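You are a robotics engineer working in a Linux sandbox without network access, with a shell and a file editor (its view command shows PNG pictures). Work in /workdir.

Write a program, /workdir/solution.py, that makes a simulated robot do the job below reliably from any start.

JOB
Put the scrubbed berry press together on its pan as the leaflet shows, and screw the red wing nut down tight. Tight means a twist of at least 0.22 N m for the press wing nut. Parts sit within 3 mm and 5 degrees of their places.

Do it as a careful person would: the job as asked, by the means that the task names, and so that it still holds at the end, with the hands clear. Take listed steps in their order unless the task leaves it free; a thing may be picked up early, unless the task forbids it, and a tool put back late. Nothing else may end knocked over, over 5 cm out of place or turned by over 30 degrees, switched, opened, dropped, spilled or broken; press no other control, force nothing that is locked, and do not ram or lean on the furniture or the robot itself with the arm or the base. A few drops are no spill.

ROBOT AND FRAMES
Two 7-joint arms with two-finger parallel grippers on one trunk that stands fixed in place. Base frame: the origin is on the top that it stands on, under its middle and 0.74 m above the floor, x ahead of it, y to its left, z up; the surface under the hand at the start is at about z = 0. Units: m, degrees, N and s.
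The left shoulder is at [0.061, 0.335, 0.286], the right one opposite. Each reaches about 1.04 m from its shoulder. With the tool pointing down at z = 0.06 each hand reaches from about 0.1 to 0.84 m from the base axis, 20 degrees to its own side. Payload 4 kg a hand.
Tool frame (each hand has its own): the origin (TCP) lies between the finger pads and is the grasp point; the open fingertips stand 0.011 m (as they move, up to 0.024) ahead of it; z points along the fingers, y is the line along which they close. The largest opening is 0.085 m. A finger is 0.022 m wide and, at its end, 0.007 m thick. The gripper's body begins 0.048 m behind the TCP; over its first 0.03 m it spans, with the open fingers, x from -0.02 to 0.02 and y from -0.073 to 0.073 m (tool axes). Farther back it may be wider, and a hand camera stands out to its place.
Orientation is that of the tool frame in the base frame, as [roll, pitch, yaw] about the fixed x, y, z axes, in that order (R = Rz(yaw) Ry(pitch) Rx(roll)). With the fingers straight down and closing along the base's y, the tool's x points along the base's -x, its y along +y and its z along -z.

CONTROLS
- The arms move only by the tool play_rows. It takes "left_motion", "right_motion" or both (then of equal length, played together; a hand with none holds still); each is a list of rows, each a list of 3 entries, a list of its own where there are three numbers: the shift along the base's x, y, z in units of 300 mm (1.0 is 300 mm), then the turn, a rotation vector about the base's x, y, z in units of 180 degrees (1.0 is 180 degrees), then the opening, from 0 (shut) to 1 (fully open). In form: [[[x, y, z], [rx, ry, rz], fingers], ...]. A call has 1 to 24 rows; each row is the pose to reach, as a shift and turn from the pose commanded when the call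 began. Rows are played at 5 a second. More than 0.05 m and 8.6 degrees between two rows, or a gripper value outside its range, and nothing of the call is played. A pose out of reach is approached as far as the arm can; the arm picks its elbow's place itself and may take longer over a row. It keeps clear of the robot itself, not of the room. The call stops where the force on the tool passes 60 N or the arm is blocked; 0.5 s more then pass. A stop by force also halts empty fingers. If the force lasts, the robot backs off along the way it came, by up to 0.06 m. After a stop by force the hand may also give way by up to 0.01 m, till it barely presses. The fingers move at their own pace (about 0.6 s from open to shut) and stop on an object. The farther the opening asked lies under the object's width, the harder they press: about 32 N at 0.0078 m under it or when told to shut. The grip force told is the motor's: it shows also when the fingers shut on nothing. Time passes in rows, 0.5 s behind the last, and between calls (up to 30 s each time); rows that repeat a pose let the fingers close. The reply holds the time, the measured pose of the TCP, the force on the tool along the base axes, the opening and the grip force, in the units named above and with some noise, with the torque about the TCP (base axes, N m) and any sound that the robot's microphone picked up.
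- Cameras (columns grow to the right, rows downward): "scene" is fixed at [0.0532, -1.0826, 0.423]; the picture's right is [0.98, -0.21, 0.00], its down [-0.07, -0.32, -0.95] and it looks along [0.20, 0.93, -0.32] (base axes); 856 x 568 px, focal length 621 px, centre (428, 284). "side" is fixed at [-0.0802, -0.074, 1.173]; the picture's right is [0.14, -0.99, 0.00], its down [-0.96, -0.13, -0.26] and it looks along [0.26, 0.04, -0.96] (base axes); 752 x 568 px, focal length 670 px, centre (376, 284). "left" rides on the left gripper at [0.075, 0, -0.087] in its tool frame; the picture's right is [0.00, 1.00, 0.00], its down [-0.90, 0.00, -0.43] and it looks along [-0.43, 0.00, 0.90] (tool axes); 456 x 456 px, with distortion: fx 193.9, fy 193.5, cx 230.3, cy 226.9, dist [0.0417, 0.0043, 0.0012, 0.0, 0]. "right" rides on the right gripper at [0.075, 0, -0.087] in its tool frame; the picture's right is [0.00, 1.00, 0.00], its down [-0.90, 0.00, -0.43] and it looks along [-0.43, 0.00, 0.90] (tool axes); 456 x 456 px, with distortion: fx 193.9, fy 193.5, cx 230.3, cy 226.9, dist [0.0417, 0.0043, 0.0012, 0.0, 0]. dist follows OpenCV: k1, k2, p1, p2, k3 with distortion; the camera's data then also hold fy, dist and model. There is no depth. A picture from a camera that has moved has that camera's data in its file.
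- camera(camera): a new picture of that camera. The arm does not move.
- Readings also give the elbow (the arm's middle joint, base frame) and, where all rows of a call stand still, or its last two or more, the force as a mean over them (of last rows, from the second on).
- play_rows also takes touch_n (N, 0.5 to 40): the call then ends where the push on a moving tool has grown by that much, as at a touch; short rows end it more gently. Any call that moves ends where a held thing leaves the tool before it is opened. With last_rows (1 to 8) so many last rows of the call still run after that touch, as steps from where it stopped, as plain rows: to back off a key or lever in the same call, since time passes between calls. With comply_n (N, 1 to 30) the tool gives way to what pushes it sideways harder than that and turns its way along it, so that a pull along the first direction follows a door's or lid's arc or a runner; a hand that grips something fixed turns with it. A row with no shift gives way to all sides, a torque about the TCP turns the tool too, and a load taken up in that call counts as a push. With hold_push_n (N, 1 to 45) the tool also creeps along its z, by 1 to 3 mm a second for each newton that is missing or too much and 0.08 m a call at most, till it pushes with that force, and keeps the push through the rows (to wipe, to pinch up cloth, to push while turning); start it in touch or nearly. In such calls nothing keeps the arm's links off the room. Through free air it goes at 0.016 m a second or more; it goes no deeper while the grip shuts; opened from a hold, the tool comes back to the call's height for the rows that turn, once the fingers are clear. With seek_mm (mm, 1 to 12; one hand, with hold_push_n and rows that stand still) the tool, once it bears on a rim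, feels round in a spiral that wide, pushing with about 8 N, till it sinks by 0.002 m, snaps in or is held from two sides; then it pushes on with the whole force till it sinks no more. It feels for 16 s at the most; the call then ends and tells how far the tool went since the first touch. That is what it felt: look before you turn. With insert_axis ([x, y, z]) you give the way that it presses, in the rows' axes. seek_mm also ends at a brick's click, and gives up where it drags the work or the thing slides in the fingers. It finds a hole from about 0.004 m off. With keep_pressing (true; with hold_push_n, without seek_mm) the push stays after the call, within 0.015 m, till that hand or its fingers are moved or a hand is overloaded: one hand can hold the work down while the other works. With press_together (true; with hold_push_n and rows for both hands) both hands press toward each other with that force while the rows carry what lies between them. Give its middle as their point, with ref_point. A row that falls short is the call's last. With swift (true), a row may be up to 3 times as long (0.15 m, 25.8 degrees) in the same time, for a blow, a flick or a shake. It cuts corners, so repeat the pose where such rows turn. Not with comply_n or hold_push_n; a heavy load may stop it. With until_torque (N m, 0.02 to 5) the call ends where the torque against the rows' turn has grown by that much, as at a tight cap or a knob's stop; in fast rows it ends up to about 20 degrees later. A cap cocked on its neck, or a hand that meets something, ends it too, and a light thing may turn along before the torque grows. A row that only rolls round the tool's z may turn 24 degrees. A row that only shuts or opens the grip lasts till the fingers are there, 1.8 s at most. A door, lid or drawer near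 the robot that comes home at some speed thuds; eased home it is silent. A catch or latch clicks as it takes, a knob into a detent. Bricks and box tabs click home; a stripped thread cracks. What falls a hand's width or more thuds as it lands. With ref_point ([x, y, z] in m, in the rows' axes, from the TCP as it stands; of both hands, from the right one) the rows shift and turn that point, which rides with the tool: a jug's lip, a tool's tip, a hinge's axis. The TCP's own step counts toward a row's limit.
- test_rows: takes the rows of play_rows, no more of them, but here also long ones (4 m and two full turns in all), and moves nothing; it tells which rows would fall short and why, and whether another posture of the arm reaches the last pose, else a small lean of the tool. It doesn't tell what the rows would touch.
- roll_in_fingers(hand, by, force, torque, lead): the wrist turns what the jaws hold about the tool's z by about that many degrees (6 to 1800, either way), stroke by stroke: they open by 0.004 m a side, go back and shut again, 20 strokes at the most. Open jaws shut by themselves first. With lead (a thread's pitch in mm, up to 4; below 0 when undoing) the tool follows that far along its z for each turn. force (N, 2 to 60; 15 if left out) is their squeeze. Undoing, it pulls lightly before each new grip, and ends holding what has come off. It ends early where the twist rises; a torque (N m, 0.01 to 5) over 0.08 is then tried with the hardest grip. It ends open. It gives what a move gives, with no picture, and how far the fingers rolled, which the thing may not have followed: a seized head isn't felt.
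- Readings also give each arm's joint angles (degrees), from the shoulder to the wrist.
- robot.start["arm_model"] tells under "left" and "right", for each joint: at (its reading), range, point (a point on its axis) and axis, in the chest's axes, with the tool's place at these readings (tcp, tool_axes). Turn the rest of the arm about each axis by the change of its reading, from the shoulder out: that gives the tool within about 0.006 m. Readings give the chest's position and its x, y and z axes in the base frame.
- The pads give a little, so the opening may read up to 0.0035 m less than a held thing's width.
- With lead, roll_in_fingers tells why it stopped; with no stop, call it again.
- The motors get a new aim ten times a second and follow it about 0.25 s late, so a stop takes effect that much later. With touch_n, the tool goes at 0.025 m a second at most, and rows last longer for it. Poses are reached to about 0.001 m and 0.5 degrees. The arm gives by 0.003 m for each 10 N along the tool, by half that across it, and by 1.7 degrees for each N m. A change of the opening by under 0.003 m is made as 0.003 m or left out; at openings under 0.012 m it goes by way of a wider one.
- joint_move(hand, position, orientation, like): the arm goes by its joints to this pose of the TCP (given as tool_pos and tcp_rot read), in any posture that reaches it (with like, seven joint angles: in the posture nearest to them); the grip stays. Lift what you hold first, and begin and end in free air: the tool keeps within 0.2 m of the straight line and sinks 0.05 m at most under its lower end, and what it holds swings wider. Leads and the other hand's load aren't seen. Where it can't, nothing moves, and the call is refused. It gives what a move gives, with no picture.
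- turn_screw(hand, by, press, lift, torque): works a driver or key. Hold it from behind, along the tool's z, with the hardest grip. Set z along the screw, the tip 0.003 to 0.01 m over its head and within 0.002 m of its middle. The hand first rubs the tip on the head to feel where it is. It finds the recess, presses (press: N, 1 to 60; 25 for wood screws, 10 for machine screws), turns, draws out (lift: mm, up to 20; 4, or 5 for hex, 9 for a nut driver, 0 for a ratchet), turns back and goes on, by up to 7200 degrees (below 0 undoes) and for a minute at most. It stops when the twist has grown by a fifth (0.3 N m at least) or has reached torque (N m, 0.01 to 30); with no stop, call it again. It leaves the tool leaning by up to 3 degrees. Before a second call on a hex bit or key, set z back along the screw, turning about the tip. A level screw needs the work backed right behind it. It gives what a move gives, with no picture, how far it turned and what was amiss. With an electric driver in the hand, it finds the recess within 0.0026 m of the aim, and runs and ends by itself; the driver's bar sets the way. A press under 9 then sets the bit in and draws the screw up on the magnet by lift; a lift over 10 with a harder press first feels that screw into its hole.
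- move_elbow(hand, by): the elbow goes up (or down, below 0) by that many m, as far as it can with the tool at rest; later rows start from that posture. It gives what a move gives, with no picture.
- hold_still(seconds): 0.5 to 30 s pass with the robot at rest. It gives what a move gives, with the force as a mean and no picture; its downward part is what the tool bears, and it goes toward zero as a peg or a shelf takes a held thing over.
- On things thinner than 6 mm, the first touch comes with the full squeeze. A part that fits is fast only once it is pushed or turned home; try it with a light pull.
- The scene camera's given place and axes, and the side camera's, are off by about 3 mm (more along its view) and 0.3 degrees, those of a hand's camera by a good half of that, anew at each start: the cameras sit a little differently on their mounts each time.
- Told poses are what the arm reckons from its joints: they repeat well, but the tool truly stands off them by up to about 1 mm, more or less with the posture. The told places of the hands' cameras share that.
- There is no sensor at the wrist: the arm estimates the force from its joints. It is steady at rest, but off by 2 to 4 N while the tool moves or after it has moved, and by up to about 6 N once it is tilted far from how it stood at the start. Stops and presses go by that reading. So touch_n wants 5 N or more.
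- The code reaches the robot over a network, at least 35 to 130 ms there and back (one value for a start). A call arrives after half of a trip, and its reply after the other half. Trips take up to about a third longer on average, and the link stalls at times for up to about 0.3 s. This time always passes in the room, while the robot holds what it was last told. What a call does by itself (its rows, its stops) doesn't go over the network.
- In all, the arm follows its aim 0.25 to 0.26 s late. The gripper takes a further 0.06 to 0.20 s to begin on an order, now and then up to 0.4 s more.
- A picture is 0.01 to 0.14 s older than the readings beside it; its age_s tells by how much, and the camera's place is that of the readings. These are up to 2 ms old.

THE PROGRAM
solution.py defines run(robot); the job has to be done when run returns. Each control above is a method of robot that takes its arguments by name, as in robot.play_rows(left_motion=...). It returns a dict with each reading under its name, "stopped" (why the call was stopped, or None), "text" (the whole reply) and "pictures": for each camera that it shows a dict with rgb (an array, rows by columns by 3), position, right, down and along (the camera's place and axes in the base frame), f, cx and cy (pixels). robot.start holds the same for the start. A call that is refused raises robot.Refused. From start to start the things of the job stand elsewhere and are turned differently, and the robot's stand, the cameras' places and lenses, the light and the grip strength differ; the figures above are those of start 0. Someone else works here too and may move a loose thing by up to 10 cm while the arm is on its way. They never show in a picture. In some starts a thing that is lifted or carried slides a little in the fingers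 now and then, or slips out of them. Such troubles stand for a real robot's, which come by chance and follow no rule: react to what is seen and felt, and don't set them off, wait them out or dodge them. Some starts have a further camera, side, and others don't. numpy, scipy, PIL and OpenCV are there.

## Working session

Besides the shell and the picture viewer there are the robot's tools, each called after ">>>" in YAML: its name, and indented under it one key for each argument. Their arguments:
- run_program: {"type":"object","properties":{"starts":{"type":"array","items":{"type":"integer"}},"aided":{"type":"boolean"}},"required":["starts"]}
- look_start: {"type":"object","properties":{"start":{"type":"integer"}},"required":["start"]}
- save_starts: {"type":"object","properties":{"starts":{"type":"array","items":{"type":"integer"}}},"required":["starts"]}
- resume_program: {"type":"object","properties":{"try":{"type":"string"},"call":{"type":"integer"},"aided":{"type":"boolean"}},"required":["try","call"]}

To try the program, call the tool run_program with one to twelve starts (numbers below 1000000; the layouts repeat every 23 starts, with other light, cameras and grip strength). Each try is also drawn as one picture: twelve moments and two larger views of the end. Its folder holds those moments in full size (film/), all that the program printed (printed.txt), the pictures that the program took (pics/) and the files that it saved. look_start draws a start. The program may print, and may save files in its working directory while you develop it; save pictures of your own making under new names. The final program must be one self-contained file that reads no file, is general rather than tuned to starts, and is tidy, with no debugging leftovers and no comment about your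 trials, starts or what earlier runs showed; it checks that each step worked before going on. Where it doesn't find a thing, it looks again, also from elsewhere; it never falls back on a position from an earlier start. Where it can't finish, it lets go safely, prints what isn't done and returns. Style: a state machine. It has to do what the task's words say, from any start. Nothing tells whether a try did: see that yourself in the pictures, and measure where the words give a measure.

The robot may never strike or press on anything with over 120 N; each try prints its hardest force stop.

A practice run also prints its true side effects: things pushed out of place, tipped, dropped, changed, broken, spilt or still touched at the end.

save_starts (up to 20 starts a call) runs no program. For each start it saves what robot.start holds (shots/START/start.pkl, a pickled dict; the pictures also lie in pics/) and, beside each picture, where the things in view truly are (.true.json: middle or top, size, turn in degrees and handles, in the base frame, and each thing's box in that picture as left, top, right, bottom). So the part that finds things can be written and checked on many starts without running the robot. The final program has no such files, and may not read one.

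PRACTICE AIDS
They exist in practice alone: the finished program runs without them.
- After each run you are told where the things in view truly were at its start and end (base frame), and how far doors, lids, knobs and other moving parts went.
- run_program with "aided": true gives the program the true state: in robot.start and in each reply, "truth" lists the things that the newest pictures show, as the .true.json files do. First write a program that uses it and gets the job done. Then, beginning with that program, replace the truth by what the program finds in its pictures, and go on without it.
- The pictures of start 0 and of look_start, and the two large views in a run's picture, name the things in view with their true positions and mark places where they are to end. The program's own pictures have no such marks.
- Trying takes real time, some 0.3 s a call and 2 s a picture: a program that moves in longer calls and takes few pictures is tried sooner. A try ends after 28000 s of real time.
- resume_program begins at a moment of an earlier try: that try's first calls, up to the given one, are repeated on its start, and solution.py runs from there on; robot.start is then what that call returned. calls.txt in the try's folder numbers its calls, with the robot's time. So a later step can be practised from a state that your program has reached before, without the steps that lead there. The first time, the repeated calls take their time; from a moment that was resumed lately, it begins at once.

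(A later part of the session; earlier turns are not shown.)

>>> run_program:
  starts: [0,4,10,20]
  aided: true

```text
start 0: the program ran to its end; ended at 21 s after 10 calls; force stops 0; side effects: none; picture: runs/011_start0/film.png
truly, at the start (base frame, m): outlet strainer middle [0.116, -0.115, 0.018], turned -11.0 degrees; drain plate middle [0.23, -0.389, 0.01], turned -20.0 degrees; wooden press plate middle [0.192, -0.564, 0.015], turned 39.0 degrees; spacer block middle [0.468, -0.235, 0.011], turned -9.0 degrees; spacer block middle [0.437, -0.318, 0.011], turned -116.0 degrees; spacer block middle [0.349, -0.556, 0.011], turned -2.0 degrees; thrust collar middle [0.143, -0.203, 0.005], turned 23.0 degrees; oak stave middle [0.197, 0.141, 0.054], turned -98.0 degrees; oak stave middle [0.243, 0.135, 0.054], turned -98.0 degrees; oak stave middle [0.288, 0.128, 0.054], turned -98.0 degrees; oak stave middle [0.334, 0.122, 0.054], turned -98.0 degrees; oak stave middle [0.188, 0.076, 0.054], turned -98.0 degrees; oak stave middle [0.234, 0.069, 0.054], turned -98.0 degrees; oak stave middle [0.279, 0.063, 0.054], turned -98.0 degrees; oak stave middle [0.325, 0.057, 0.054], turned -98.0 degrees; basket hoop middle [0.286, 0.307, 0.022], turned -79.0 degrees
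truly, at the end (base frame, m): outlet strainer middle [0.116, -0.115, 0.018], turned -11.0 degrees; drain plate middle [0.23, -0.389, 0.01], turned -20.0 degrees; wooden press plate middle [0.192, -0.564, 0.015], turned 39.0 degrees; spacer block middle [0.468, -0.235, 0.011], turned -9.0 degrees; spacer block middle [0.437, -0.318, 0.011], turned -116.0 degrees; spacer block middle [0.349, -0.556, 0.011], turned -2.0 degrees; thrust collar middle [0.143, -0.203, 0.005], turned 23.0 degrees; oak stave middle [0.197, 0.141, 0.054], turned -98.0 degrees; oak stave middle [0.243, 0.135, 0.054], turned -98.0 degrees; oak stave middle [0.288, 0.128, 0.054], turned -98.0 degrees; oak stave middle [0.334, 0.122, 0.054], turned -98.0 degrees; oak stave middle [0.188, 0.076, 0.054], turned -98.0 degrees; oak stave middle [0.234, 0.069, 0.054], turned -98.0 degrees; oak stave middle [0.279, 0.063, 0.054], turned -98.0 degrees; oak stave middle [0.325, 0.057, 0.054], turned -98.0 degrees; basket hoop middle [0.286, 0.307, 0.022], turned -79.0 degrees

start 4: the program ran to its end; ended at 34 s after 11 calls; force stops 0; side effects: none; picture: runs/011_start4/film.png
truly, at the start (base frame, m): outlet strainer middle [0.279, -0.146, 0.018], turned 86.0 degrees; drain plate middle [0.117, -0.125, 0.01], turned 106.0 degrees; wooden press plate middle [0.377, -0.184, 0.015], turned -141.0 degrees; spacer block middle [0.473, 0.007, 0.011], turned 174.0 degrees; spacer block middle [0.095, 0.064, 0.011], turned 90.0 degrees; spacer block middle [0.652, -0.042, 0.011], turned -65.0 degrees; thrust collar middle [0.276, -0.002, 0.005], turned 159.0 degrees; oak stave middle [0.351, 0.402, 0.054], turned -122.0 degrees; oak stave middle [0.39, 0.377, 0.054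], turned -122.0 degrees; oak stave middle [0.429, 0.353, 0.054], turned -122.0 degrees; oak stave middle [0.468, 0.328, 0.054], turned -122.0 degrees; oak stave middle [0.316, 0.346, 0.054], turned -122.0 degrees; oak stave middle [0.355, 0.322, 0.054], turned -122.0 degrees; oak stave middle [0.394, 0.297, 0.054], turned -122.0 degrees; oak stave middle [0.433, 0.273, 0.054], turned -122.0 degrees; basket hoop middle [0.202, 0.58, 0.022], turned -35.0 degrees
truly, at the end (base frame, m): outlet strainer middle [0.279, -0.146, 0.018], turned 86.0 degrees; drain plate middle [0.117, -0.125, 0.01], turned 106.0 degrees; wooden press plate middle [0.377, -0.184, 0.015], turned -141.0 degrees; spacer block middle [0.473, 0.007, 0.011], turned 174.0 degrees; spacer block middle [0.095, 0.064, 0.011], turned 90.0 degrees; spacer block middle [0.652, -0.042, 0.011], turned -65.0 degrees; thrust collar middle [0.276, -0.002, 0.005], turned 159.0 degrees; oak stave middle [0.351, 0.402, 0.054], turned -122.0 degrees; oak stave middle [0.39, 0.377, 0.054], turned -122.0 degrees; oak stave middle [0.429, 0.353, 0.054], turned -122.0 degrees; oak stave middle [0.468, 0.328, 0.054], turned -122.0 degrees; oak stave middle [0.316, 0.346, 0.054], turned -122.0 degrees; oak stave middle [0.355, 0.322, 0.054], turned -122.0 degrees; oak stave middle [0.394, 0.297, 0.054], turned -122.0 degrees; oak stave middle [0.433, 0.273, 0.054], turned -122.0 degrees; basket hoop middle [0.202, 0.58, 0.022], turned -35.0 degrees

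start 10: the program ran to its end; ended at 21 s after 9 calls; force stops 0; side effects: none; picture: runs/011_start10/film.png
truly, at the start (base frame, m): outlet strainer middle [0.147, 0.054, 0.018], turned 105.0 degrees; drain plate middle [0.172, -0.156, 0.01], turned 8.0 degrees; wooden press plate middle [0.241, -0.555, 0.015], turned 115.0 degrees; spacer block middle [0.547, -0.33, 0.011], turned 154.0 degrees; spacer block middle [0.297, -0.365, 0.011], turned -140.0 degrees; spacer block middle [0.188, -0.379, 0.011], turned -70.0 degrees; thrust collar middle [0.43, -0.474, 0.005], turned 125.0 degrees; oak stave middle [0.174, 0.215, 0.054], turned -91.0 degrees; oak stave middle [0.22, 0.214, 0.054], turned -91.0 degrees; oak stave middle [0.266, 0.213, 0.054], turned -91.0 degrees; oak stave middle [0.312, 0.212, 0.054], turned -91.0 degrees; oak stave middle [0.173, 0.149, 0.054], turned -91.0 degrees; oak stave middle [0.219, 0.148, 0.054], turned -91.0 degrees; oak stave middle [0.265, 0.147, 0.054], turned -91.0 degrees; oak stave middle [0.311, 0.146, 0.054], turned -91.0 degrees; basket hoop middle [0.403, 0.333, 0.022], turned 87.0 degrees
truly, at the end (base frame, m): outlet strainer middle [0.147, 0.054, 0.018], turned 105.0 degrees; drain plate middle [0.172, -0.156, 0.01], turned 8.0 degrees; wooden press plate middle [0.241, -0.555, 0.015], turned 115.0 degrees; spacer block middle [0.547, -0.33, 0.011], turned 154.0 degrees; spacer block middle [0.297, -0.365, 0.011], turned -140.0 degrees; spacer block middle [0.188, -0.379, 0.011], turned -70.0 degrees; thrust collar middle [0.43, -0.474, 0.005], turned 125.0 degrees; oak stave middle [0.174, 0.215, 0.054], turned -91.0 degrees; oak stave middle [0.22, 0.214, 0.054], turned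 -91.0 degrees; oak stave middle [0.266, 0.213, 0.054], turned -91.0 degrees; oak stave middle [0.312, 0.212, 0.054], turned -91.0 degrees; oak stave middle [0.173, 0.149, 0.054], turned -91.0 degrees; oak stave middle [0.219, 0.148, 0.054], turned -91.0 degrees; oak stave middle [0.265, 0.147, 0.054], turned -91.0 degrees; oak stave middle [0.311, 0.146, 0.054], turned -91.0 degrees; basket hoop middle [0.403, 0.333, 0.022], turned 87.0 degrees

start 20: the program ran to its end; ended at 33 s after 10 calls; force stops 0; side effects: none; picture: runs/011_start20/film.png
truly, at the start (base frame, m): outlet strainer middle [0.256, -0.198, 0.018], turned 45.0 degrees; drain plate middle [0.149, -0.038, 0.01], turned -16.0 degrees; wooden press plate middle [0.162, -0.182, 0.015], turned -162.0 degrees; spacer block middle [0.28, -0.032, 0.011], turned 119.0 degrees; spacer block middle [0.427, -0.004, 0.011], turned 65.0 degrees; spacer block middle [0.387, -0.215, 0.011], turned 126.0 degrees; thrust collar middle [0.53, -0.123, 0.005], turned 131.0 degrees; oak stave middle [0.272, 0.402, 0.054], turned -94.0 degrees; oak stave middle [0.317, 0.399, 0.054], turned -94.0 degrees; oak stave middle [0.363, 0.396, 0.054], turned -94.0 degrees; oak stave middle [0.409, 0.392, 0.054], turned -94.0 degrees; oak stave middle [0.267, 0.336, 0.054], turned -94.0 degrees; oak stave middle [0.313, 0.333, 0.054], turned -94.0 degrees; oak stave middle [0.359, 0.33, 0.054], turned -94.0 degrees; oak stave middle [0.405, 0.327, 0.054], turned -94.0 degrees; basket hoop middle [0.418, 0.62, 0.022], turned -35.0 degrees
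truly, at the end (base frame, m): outlet strainer middle [0.256, -0.198, 0.018], turned 45.0 degrees; drain plate middle [0.149, -0.038, 0.01], turned -16.0 degrees; wooden press plate middle [0.162, -0.182, 0.015], turned -162.0 degrees; spacer block middle [0.28, -0.032, 0.011], turned 119.0 degrees; spacer block middle [0.427, -0.004, 0.011], turned 65.0 degrees; spacer block middle [0.387, -0.215, 0.011], turned 126.0 degrees; thrust collar middle [0.53, -0.123, 0.005], turned 131.0 degrees; oak stave middle [0.272, 0.402, 0.054], turned -94.0 degrees; oak stave middle [0.317, 0.399, 0.054], turned -94.0 degrees; oak stave middle [0.363, 0.396, 0.054], turned -94.0 degrees; oak stave middle [0.409, 0.392, 0.054], turned -94.0 degrees; oak stave middle [0.267, 0.336, 0.054], turned -94.0 degrees; oak stave middle [0.313, 0.333, 0.054], turned -94.0 degrees; oak stave middle [0.359, 0.33, 0.054], turned -94.0 degrees; oak stave middle [0.405, 0.327, 0.054], turned -94.0 degrees; basket hoop middle [0.418, 0.62, 0.022], turned -35.0 degrees
```

```bash
cd /workdir; for d in runs/011*; do echo == $d; grep -v -E '^$|^   #' $d/printed.txt | cut -c1-200 | tail -n +9 | head -40; done
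```

```text
== runs/011_start0
    self.survey()
    ~~~~~~~~~~~^^
  File "solution.py", line 1164, in survey
    views += self.look_from(arm, centre + [x, arm.side * y, 0.42])
             ~~~~~~~~~~~~~~^^^^^^^^^^^^^^^^^^^^^^^^^^^^^^^^^^^^^^^
  File "solution.py", line 1136, in look_from
    posture = self.world.best_posture(arm, goals, hand)
  File "solution.py", line 1030, in best_posture
    costs = (self.hand_risk(arm, goals, carried)[which] + self.posture_risk(arm, postures)
             ~~~~~~~~~~~~~~^^^^^^^^^^^^^^^^^^^^^
  File "solution.py", line 1014, in hand_risk
    return tightness(self.gaps(spheres, arm, ignore) / 0.008)
                     ~~~~~~~~~^^^^^^^^^^^^^^^^^^^^^^
  File "solution.py", line 1003, in gaps
    nearest = (self.pan.pose[:2, 3] + self.CORNER - centres[..., :2]).min(axis=-1) - self.BERTH
               ^^^^^^^^^^^^^
AttributeError: 'NoneType' object has no attribute 'pose'
cpu 0.962723853
== runs/011_start10
    self.survey()
    ~~~~~~~~~~~^^
  File "solution.py", line 1164, in survey
    views += self.look_from(arm, centre + [x, arm.side * y, 0.42])
             ~~~~~~~~~~~~~~^^^^^^^^^^^^^^^^^^^^^^^^^^^^^^^^^^^^^^^
  File "solution.py", line 1136, in look_from
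    posture = self.world.best_posture(arm, goals, hand)
  File "solution.py", line 1030, in best_posture
    costs = (self.hand_risk(arm, goals, carried)[which] + self.posture_risk(arm, postures)
             ~~~~~~~~~~~~~~^^^^^^^^^^^^^^^^^^^^^
  File "solution.py", line 1014, in hand_risk
    return tightness(self.gaps(spheres, arm, ignore) / 0.008)
                     ~~~~~~~~~^^^^^^^^^^^^^^^^^^^^^^
  File "solution.py", line 1003, in gaps
    nearest = (self.pan.pose[:2, 3] + self.CORNER - centres[..., :2]).min(axis=-1) - self.BERTH
               ^^^^^^^^^^^^^
AttributeError: 'NoneType' object has no attribute 'pose'
cpu 0.926782324
== runs/011_start20
    self.survey()
    ~~~~~~~~~~~^^
  File "solution.py", line 1164, in survey
    views += self.look_from(arm, centre + [x, arm.side * y, 0.42])
             ~~~~~~~~~~~~~~^^^^^^^^^^^^^^^^^^^^^^^^^^^^^^^^^^^^^^^
  File "solution.py", line 1136, in look_from
    posture = self.world.best_posture(arm, goals, hand)
  File "solution.py", line 1030, in best_posture
    costs = (self.hand_risk(arm, goals, carried)[which] + self.posture_risk(arm, postures)
             ~~~~~~~~~~~~~~^^^^^^^^^^^^^^^^^^^^^
  File "solution.py", line 1014, in hand_risk
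    return tightness(self.gaps(spheres, arm, ignore) / 0.008)
                     ~~~~~~~~~^^^^^^^^^^^^^^^^^^^^^^
  File "solution.py", line 1003, in gaps
    nearest = (self.pan.pose[:2, 3] + self.CORNER - centres[..., :2]).min(axis=-1) - self.BERTH
               ^^^^^^^^^^^^^
AttributeError: 'NoneType' object has no attribute 'pose'
cpu 0.94499627
== runs/011_start4
    self.survey()
    ~~~~~~~~~~~^^
  File "solution.py", line 1164, in survey
    views += self.look_from(arm, centre + [x, arm.side * y, 0.42])
             ~~~~~~~~~~~~~~^^^^^^^^^^^^^^^^^^^^^^^^^^^^^^^^^^^^^^^
  File "solution.py", line 1136, in look_from
    posture = self.world.best_posture(arm, goals, hand)
  File "solution.py", line 1030, in best_posture
    costs = (self.hand_risk(arm, goals, carried)[which] + self.posture_risk(arm, postures)
             ~~~~~~~~~~~~~~^^^^^^^^^^^^^^^^^^^^^
  File "solution.py", line 1014, in hand_risk
    return tightness(self.gaps(spheres, arm, ignore) / 0.008)
                     ~~~~~~~~~^^^^^^^^^^^^^^^^^^^^^^
  File "solution.py", line 1003, in gaps
    nearest = (self.pan.pose[:2, 3] + self.CORNER - centres[..., :2]).min(axis=-1) - self.BERTH
               ^^^^^^^^^^^^^
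AttributeError: 'NoneType' object has no attribute 'pose'
cpu 0.941752665
```

```bash
cd /workdir && ls -la && wc -l src/*.py dev/*.py && cat build.sh
```

```text
total 112
drwxr-xr-x 10 agent agent  4096 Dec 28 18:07 .
drwxr-xr-x 22 root  root   4096 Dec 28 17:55 ..
drwxr-xr-x  2 agent agent  4096 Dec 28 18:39 __pycache__
-rwxr-xr-x  1 agent agent   334 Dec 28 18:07 build.sh
drwxr-xr-x  2 agent agent  4096 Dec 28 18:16 dev
drwxr-xr-x  2 agent agent  4096 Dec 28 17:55 pics
drwxr-xr-x 26 agent agent  4096 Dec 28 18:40 runs
drwxr-xr-x 25 agent agent  4096 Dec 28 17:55 shots
-rw-r--r--  1 agent agent 63665 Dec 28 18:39 solution.py
drwxr-xr-x  2 agent agent  4096 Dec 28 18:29 src
drwxr-xr-x  3 agent agent  4096 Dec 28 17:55 start0
drwxr-xr-x  2 agent agent  4096 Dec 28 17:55 v
   82 src/a_head.py
  120 src/b_kin.py
  121 src/c_shapes.py
  239 src/d_view.py
  112 src/e_parts.py
  136 src/f_find.py
  138 src/g_arm.py
  139 src/h_world.py
  200 src/j_job.py
   40 dev/common.py
   11 dev/fake.py
   38 dev/geo.py
   37 dev/hook.py
   15 dev/sheet.py
   64 dev/x1.py
   54 dev/x2.py
   48 dev/xlib.py
 1594 total
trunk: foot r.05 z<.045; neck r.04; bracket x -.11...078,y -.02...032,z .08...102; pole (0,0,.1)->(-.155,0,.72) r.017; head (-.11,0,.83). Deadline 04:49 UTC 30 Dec
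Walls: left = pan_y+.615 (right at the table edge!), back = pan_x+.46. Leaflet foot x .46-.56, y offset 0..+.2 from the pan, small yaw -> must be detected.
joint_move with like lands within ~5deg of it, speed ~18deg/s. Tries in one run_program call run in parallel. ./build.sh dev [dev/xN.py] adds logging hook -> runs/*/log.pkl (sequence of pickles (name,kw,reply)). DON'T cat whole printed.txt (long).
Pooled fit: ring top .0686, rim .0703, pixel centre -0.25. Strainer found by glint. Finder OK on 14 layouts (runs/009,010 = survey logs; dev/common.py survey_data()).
#!/bin/bash
# ./build.sh            -> final program
# ./build.sh dev [file] -> with the logging hook (and an experiment that redefines run)
cd /workdir
cat src/*.py > solution.py
if [ "$1" = dev ]; then [ -n "$2" ] && cat "$2" >> solution.py; cat dev/hook.py >> solution.py; fi
python3 -m py_compile solution.py && wc -l solution.py
```

```bash
cd /workdir && cat src/a_head.py src/b_kin.py src/c_shapes.py
```

```text
"""Assembles the berry press on its pan and screws the wing nut down.

The parts are found with the hand cameras by fitting their known shapes to the
edges in the pictures. Each grasp is planned on a model of the arms and of what
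stands on the table. A state machine (class Job) takes the parts in the
leaflet's order and checks each one before it goes on.

Lengths are in metres and angles in degrees, joint angles in radians.
"""
import itertools
from dataclasses import dataclass, field, replace
from functools import cached_property

import cv2
import numpy as np
from scipy.spatial import cKDTree
from scipy.spatial.transform import Rotation

UP = np.array([0.0, 0.0, 1.0])


# ---------------------------------------------------------------- poses

def shift(x=0.0, y=0.0, z=0.0):
    pose = np.eye(4)
    pose[:3, 3] = x, y, z
    return pose


def turn(axis, degrees):
    i, j = {"x": (1, 2), "y": (2, 0), "z": (0, 1)}[axis]
    cos, sin = np.cos(np.radians(degrees)), np.sin(np.radians(degrees))
    pose = np.eye(4)
    pose[[i, i, j, j], [i, j, i, j]] = cos, -sin, sin, cos
    return pose


def inverse(pose):
    return np.linalg.inv(pose)


def apply(pose, points):
    return np.asarray(points) @ pose[:3, :3].T + pose[:3, 3]


def nudged(pose, change):
    """The pose shifted and turned about its own origin, in the outer frame's axes."""
    new = pose.copy()
    new[:3, :3] = Rotation.from_rotvec(change[3:], degrees=True).as_matrix() @ pose[:3, :3]
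    new[:3, 3] += change[:3]
    return new


def difference(goal, start):
    """The change that nudges start onto goal."""
    twist = Rotation.from_matrix(goal[..., :3, :3] @ np.swapaxes(start[..., :3, :3], -1, -2))
    return np.concatenate([goal[..., :3, 3] - start[..., :3, 3], twist.as_rotvec(degrees=True)], axis=-1)


def length(vectors):
    return np.sqrt(np.einsum("...i,...i", vectors, vectors))


def unit(vectors):
    return vectors / np.maximum(length(vectors), 1e-12)[..., None]


def wrapped(degrees, period=360.0):
    return (degrees + period / 2) % period - period / 2


def heading(vector):
    return np.degrees(np.arctan2(vector[1], vector[0]))


def angle_between(a, b):
    return np.degrees(np.arccos(np.clip(unit(a) @ unit(b), -1, 1)))


def aimed(azimuth, tilt=0.0):
    """A tool that points down, then swung by tilt toward azimuth, its camera on that side."""
    return turn("z", azimuth) @ turn("y", -tilt) @ turn("x", 180)


# ---------------------------------------------------------------- the robot's body

FULL_OPENING = 0.085


def fingertip(opening):
    """How far the fingertips stand ahead of the TCP."""
    return np.sqrt(0.0572 ** 2 - (opening / 2 - 0.0052) ** 2) - 0.0325


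def hand_spheres(opening):
    """The gripper, its camera and the wrist as spheres (x, y, z, radius) in the tool frame."""
    y, tip, share = opening / 2, fingertip(opening), opening / FULL_OPENING
    knee = (0.007, y + 0.025, tip - 0.047, 0.008)
    quarter = [(0.007, y + 0.0035, tip - 0.004, 0.004), (0.0, y + 0.0035, tip - 0.004, 0.004),
               *np.linspace((0.004, y + 0.007, tip - 0.013, 0.007), (0.004, y + 0.007, tip - 0.033, 0.007), 3),
               *np.linspace(knee, (0.007, 0.058 + 0.006 * share, -0.062 - 0.026 * share, 0.008), 5),
               *np.linspace((0.012, y + 0.008, tip - 0.046, 0.008), (0.012, 0.013, -0.079, 0.008), 5)]
    half = [(0, 0.012, -0.068, 0.02), (0, 0.024, -0.088, 0.02), (0.024, 0.012, -0.112, 0.015),
            (-0.044, 0.011, -0.093, 0.015), (-0.044, 0.011, -0.11, 0.015), (0.062, 0.028, -0.155, 0.022)]
    middle = [(0.084, 0, -0.099, 0.019), (0.055, 0, -0.113, 0.01), (0.062, 0, -0.155, 0.022),
              (0, 0, -0.125, 0.04), (0, 0, -0.16, 0.042), (0, 0, -0.2, 0.045), (0, 0, -0.25, 0.055)]
    half += [(side * x, y, z, radius) for x, y, z, radius in quarter for side in (-1, 1)]
    return np.array(middle + [(x, side * y, z, radius) for x, y, z, radius in half for side in (-1, 1)])


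class Kinematics:
    """One arm's joints. The methods work on many postures (rows of joint angles) at once."""

    LINK_RADIUS = 0.065

    def __init__(self, start, hand):
        model = start["arm_model"][hand]
        chest = np.eye(4)
        chest[:3, :3], chest[:3, 3] = np.transpose(start["chest axes"]), start["chest position"]
        tool = np.eye(4)
        tool[:3, :3] = Rotation.from_matrix(np.transpose(model["tool_axes"])).as_matrix()
        tool[:3, 3] = model["tcp"]
        self.tool = chest @ tool
        self.zero = np.radians(model["at"])
        self.low, self.high = np.radians(model["range"]).T
        self.points = apply(chest, model["point"])
        self.axes = unit(np.array(model["axis"]) @ chest[:3, :3].T)
        self.skews = np.array([np.cross(np.eye(3), axis) for axis in self.axes])
        self.shoulder = self.points[1]

    def chain(self, postures):
        """The tool's pose, and a point and the axis of each joint."""
        count = len(postures)
        angles = (postures - self.zero)[:, :, None, None]
        turns = np.eye(3) + np.sin(angles) * self.skews + (1 - np.cos(angles)) * (self.skews @ self.skews)
        frames = np.tile(np.eye(4), (count, 7, 1, 1))
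        frames[..., :3, :3] = turns
        frames[..., :3, 3] = self.points - np.einsum("njab,jb->nja", turns, self.points)
        for joint in range(1, 7):
            frames[:, joint] = frames[:, joint - 1] @ frames[:, joint]
        points = np.einsum("njab,jb->nja", frames[..., :3, :3], self.points) + frames[..., :3, 3]
        return frames[:, 6] @ self.tool, points, np.einsum("njab,jb->nja", frames[..., :3, :3], self.axes)

    def pose(self, posture):
        return self.chain(posture[None])[0][0]

    def follow(self, postures, goals, steps):
        """Postures that reach the goals with the least joint motion, as the arm does in rows."""
        for _ in range(steps):
            tools, points, axes = self.chain(postures)
            error = difference(goals, tools)
            error[:, 3:] = np.radians(error[:, 3:])
            columns = np.concatenate([np.cross(axes, tools[:, None, :3, 3] - points), axes], axis=2)
            damped = columns.transpose(0, 2, 1) @ columns + 1e-4 * np.eye(6)
            step = (columns @ np.linalg.solve(damped, error[..., None]))[..., 0]
            postures = postures + step / np.maximum(1, np.abs(step).max(axis=1) / 0.5)[:, None]
        return postures

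    def reaches(self, postures, goals):
        error = difference(goals, self.chain(postures)[0])
        return (length(error[:, :3]) < 0.002) & (length(error[:, 3:]) < 1.0)

    def leeway(self, postures):
        """Degrees to the nearest joint limit."""
        return np.degrees(np.minimum(postures - self.low, self.high - postures).min(axis=1))

    def solutions(self, goals, swivels=(-50, 0, 50)):
        """Elbow-up postures for the goals, and which goal each one reaches."""
        which, swivel = np.array(list(itertools.product(range(len(goals)), swivels))).T
        goals = goals[which]
        reach = length(self.tool[:3, 3] - self.points[5])
        wrists = goals[:, :3, 3] - reach * goals[:, :3, 2]
        postures = np.tile(np.radians([0.0, 25, 0, 100, 0, 55, 0]), (len(goals), 1))
        postures[:, 0] = np.radians(self.axes[0, 2] * heading((wrists - self.shoulder).T) + swivel)
        postures[:, 2] = np.radians(swivel)
        for _ in range(12):
            _, points, axes = self.chain(postures)
            columns = np.cross(axes, points[:, 5:6] - points)[:, [0, 1, 3]]
            damped = columns @ columns.transpose(0, 2, 1) + 1e-3 * np.eye(3)
            step = np.linalg.solve(damped, columns @ (wrists - points[:, 5])[..., None])[..., 0]
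            postures[:, [0, 1, 3]] += np.clip(step, -0.4, 0.4)
        for joint in (4, 5, 6):
            tools, _, axes = self.chain(postures)
            axis, column = axes[:, joint], 0 if joint == 6 else 2
            now, wanted = np.cross(axis, tools[:, :3, column]), np.cross(axis, goals[:, :3, column])
            postures[:, joint] += np.arctan2((np.cross(now, wanted) * axis).sum(1), (now * wanted).sum(1))
        flipped = postures * [1, 1, 1, 1, 1, -1, 1] + [0, 0, 0, 0, np.pi, 0, np.pi]
        goals, which = np.concatenate([goals, goals]), np.concatenate([which, which])
        postures = wrapped(self.follow(np.concatenate([postures, flipped]), goals, 3), 2 * np.pi)
        good = self.reaches(postures, goals) & (self.leeway(postures) > 3)
        return postures[good], which[good]

    def spheres(self, postures, carried):
        """The hand's and the links' spheres; carried holds those that ride with the tool."""
        tools, points, _ = self.chain(postures)
        carried = np.broadcast_to(carried, (len(postures),) + carried.shape[-2:])
        hand = carried.copy()
        hand[..., :3] = carried[..., :3] @ tools[:, :3, :3].transpose(0, 2, 1) + tools[:, None, :3, 3]
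        shoulder, elbow, wrist = points[:, 1:2], points[:, 3:4], points[:, 5:6]
        centres = np.concatenate([shoulder + np.linspace(0.55, 1, 4)[:, None] * (elbow - shoulder),
                                  elbow + np.linspace(0.2, 1, 5)[:, None] * (wrist - elbow)], axis=1)
        return hand, np.pad(centres, ((0, 0), (0, 0), (0, 1)), constant_values=self.LINK_RADIUS)


# ---------------------------------------------------------------- shapes

EDGE_SPACING = 0.0025


def segment(a, b):
    """Points along an edge, each followed by the edge's direction."""
    a, b = np.asarray(a, float), np.asarray(b, float)
    count = int(np.clip(length(b - a) / EDGE_SPACING, 2, 40))
    shares = np.arange(1, count)[:, None] / count
    return np.hstack([a + shares * (b - a), np.tile(unit(b - a), (count - 1, 1))])


def circle(centre, radius, u=(1, 0, 0), v=(0, 1, 0)):
    angles = np.linspace(0, 2 * np.pi, int(np.clip(2 * np.pi * radius / EDGE_SPACING, 28, 96)), endpoint=False)
    cos, sin = np.cos(angles)[:, None], np.sin(angles)[:, None]
    return np.hstack([centre + radius * (cos * u + sin * v), cos * v - sin * u])


def outside(*gaps):
    """The signed distance to a solid, from the signed distances to its slabs."""
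    return np.sqrt(sum(np.maximum(gap, 0) ** 2 for gap in gaps)) + np.minimum(np.maximum.reduce(gaps), 0)


class Tube:
    """A round tube or disc about the z axis."""

    def __init__(self, inner, outer, bottom, top, at=(0.0, 0.0)):
        self.inner, self.outer, self.bottom, self.top, self.at = inner, outer, bottom, top, at
        self.rims = [circle(np.array([*at, z]), radius) for radius in (inner, outer) if radius for z in (bottom, top)]

    def distance(self, points):
        radius, z = np.hypot(points[..., 0] - self.at[0], points[..., 1] - self.at[1]), points[..., 2]
        across = np.maximum(radius - self.outer, self.inner - radius) if self.inner else radius - self.outer
        return outside(across, np.maximum(z - self.top, self.bottom - z))

    def edges(self, eye):
        to_eye = eye[:2] - self.at
        if length(to_eye) <= self.outer:
            return self.rims
        sides = np.arctan2(to_eye[1], to_eye[0]) + np.array([-1, 1]) * np.arccos(self.outer / length(to_eye))
        feet = self.at + self.outer * np.column_stack([np.cos(sides), np.sin(sides)])
        return self.rims + [segment([*foot, self.bottom], [*foot, self.top]) for foot in feet]


class Octagon:
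    """An eight-sided tube about the z axis, measured to its flats; one flat faces x."""

    def __init__(self, inner, outer, bottom, top):
        self.inner, self.outer, self.bottom, self.top = inner, outer, bottom, top
        half = np.tan(np.pi / 8)
        self.rims = [segment(*apply(turn("z", angle), [(flat, -half * flat, z), (flat, half * flat, z)]))
                     for flat in (inner, outer) for z in (bottom, top) for angle in range(0, 360, 45)]

    def distance(self, points):
        x, y, z = np.abs(points[..., 0]), np.abs(points[..., 1]), points[..., 2]
        flat = np.maximum(np.maximum(x, y), (x + y) / np.sqrt(2))
        return outside(np.maximum(flat - self.outer, self.inner - flat), np.maximum(z - self.top, self.bottom - z))

    def edges(self, eye):
        return self.rims


class Block:
    def __init__(self, size, pose):
        self.half, self.to_local = np.array(size) / 2, inverse(pose)
        corners = np.array(list(itertools.product((-1, 1), repeat=3)))
        self.rims = [segment(*apply(pose, [a * self.half, b * self.half]))
                     for a, b in itertools.combinations(corners, 2) if (a != b).sum() == 1]

    def distance(self, points):
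        return outside(*np.moveaxis(np.abs(apply(self.to_local, points)) - self.half, -1, 0))

    def edges(self, eye):
        return self.rims


class Rod:
    def __init__(self, a, b, radius):
        self.a, self.b, self.radius = np.array(a, float), np.array(b, float), radius

    def distance(self, points):
        span = self.b - self.a
        share = np.clip((points - self.a) @ span / (span @ span), 0, 1)
        return length(points - self.a - share[..., None] * span) - self.radius

    def edges(self, eye):
        side = self.radius * unit(np.cross(self.b - self.a, eye - self.a))
        return [segment(self.a + offset, self.b + offset) for offset in (side, -side)]


class Ball:
    def __init__(self, centre, radius):
        self.centre, self.radius = np.array(centre, float), radius

    def distance(self, points):
        return length(points - self.centre) - self.radius

    def edges(self, eye):
        _, u, v = np.linalg.svd((eye - self.centre)[None])[2]
        return [circle(self.centre, self.radius, u, v)]


class Shape:
    """A union of solids. Its edges are theirs, unless others are given."""

    def __init__(self, *solids, edges=None):
        self.solids, self.fixed_edges = solids, edges
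        self.hulls = [np.vstack([edge[:, :3] for eye in 5 * np.eye(3) + 0.1 for edge in solid.edges(eye)])
                      for solid in solids]
        self.points = np.vstack(self.hulls)
        self.middle = (self.points.min(axis=0) + self.points.max(axis=0)) / 2
        self.radius = length(self.points - self.middle).max()

    def distance(self, points):
        return np.minimum.reduce([solid.distance(points) for solid in self.solids])

    def edges(self, eye):
        return self.fixed_edges or [edge for solid in self.solids for edge in solid.edges(eye)]
```

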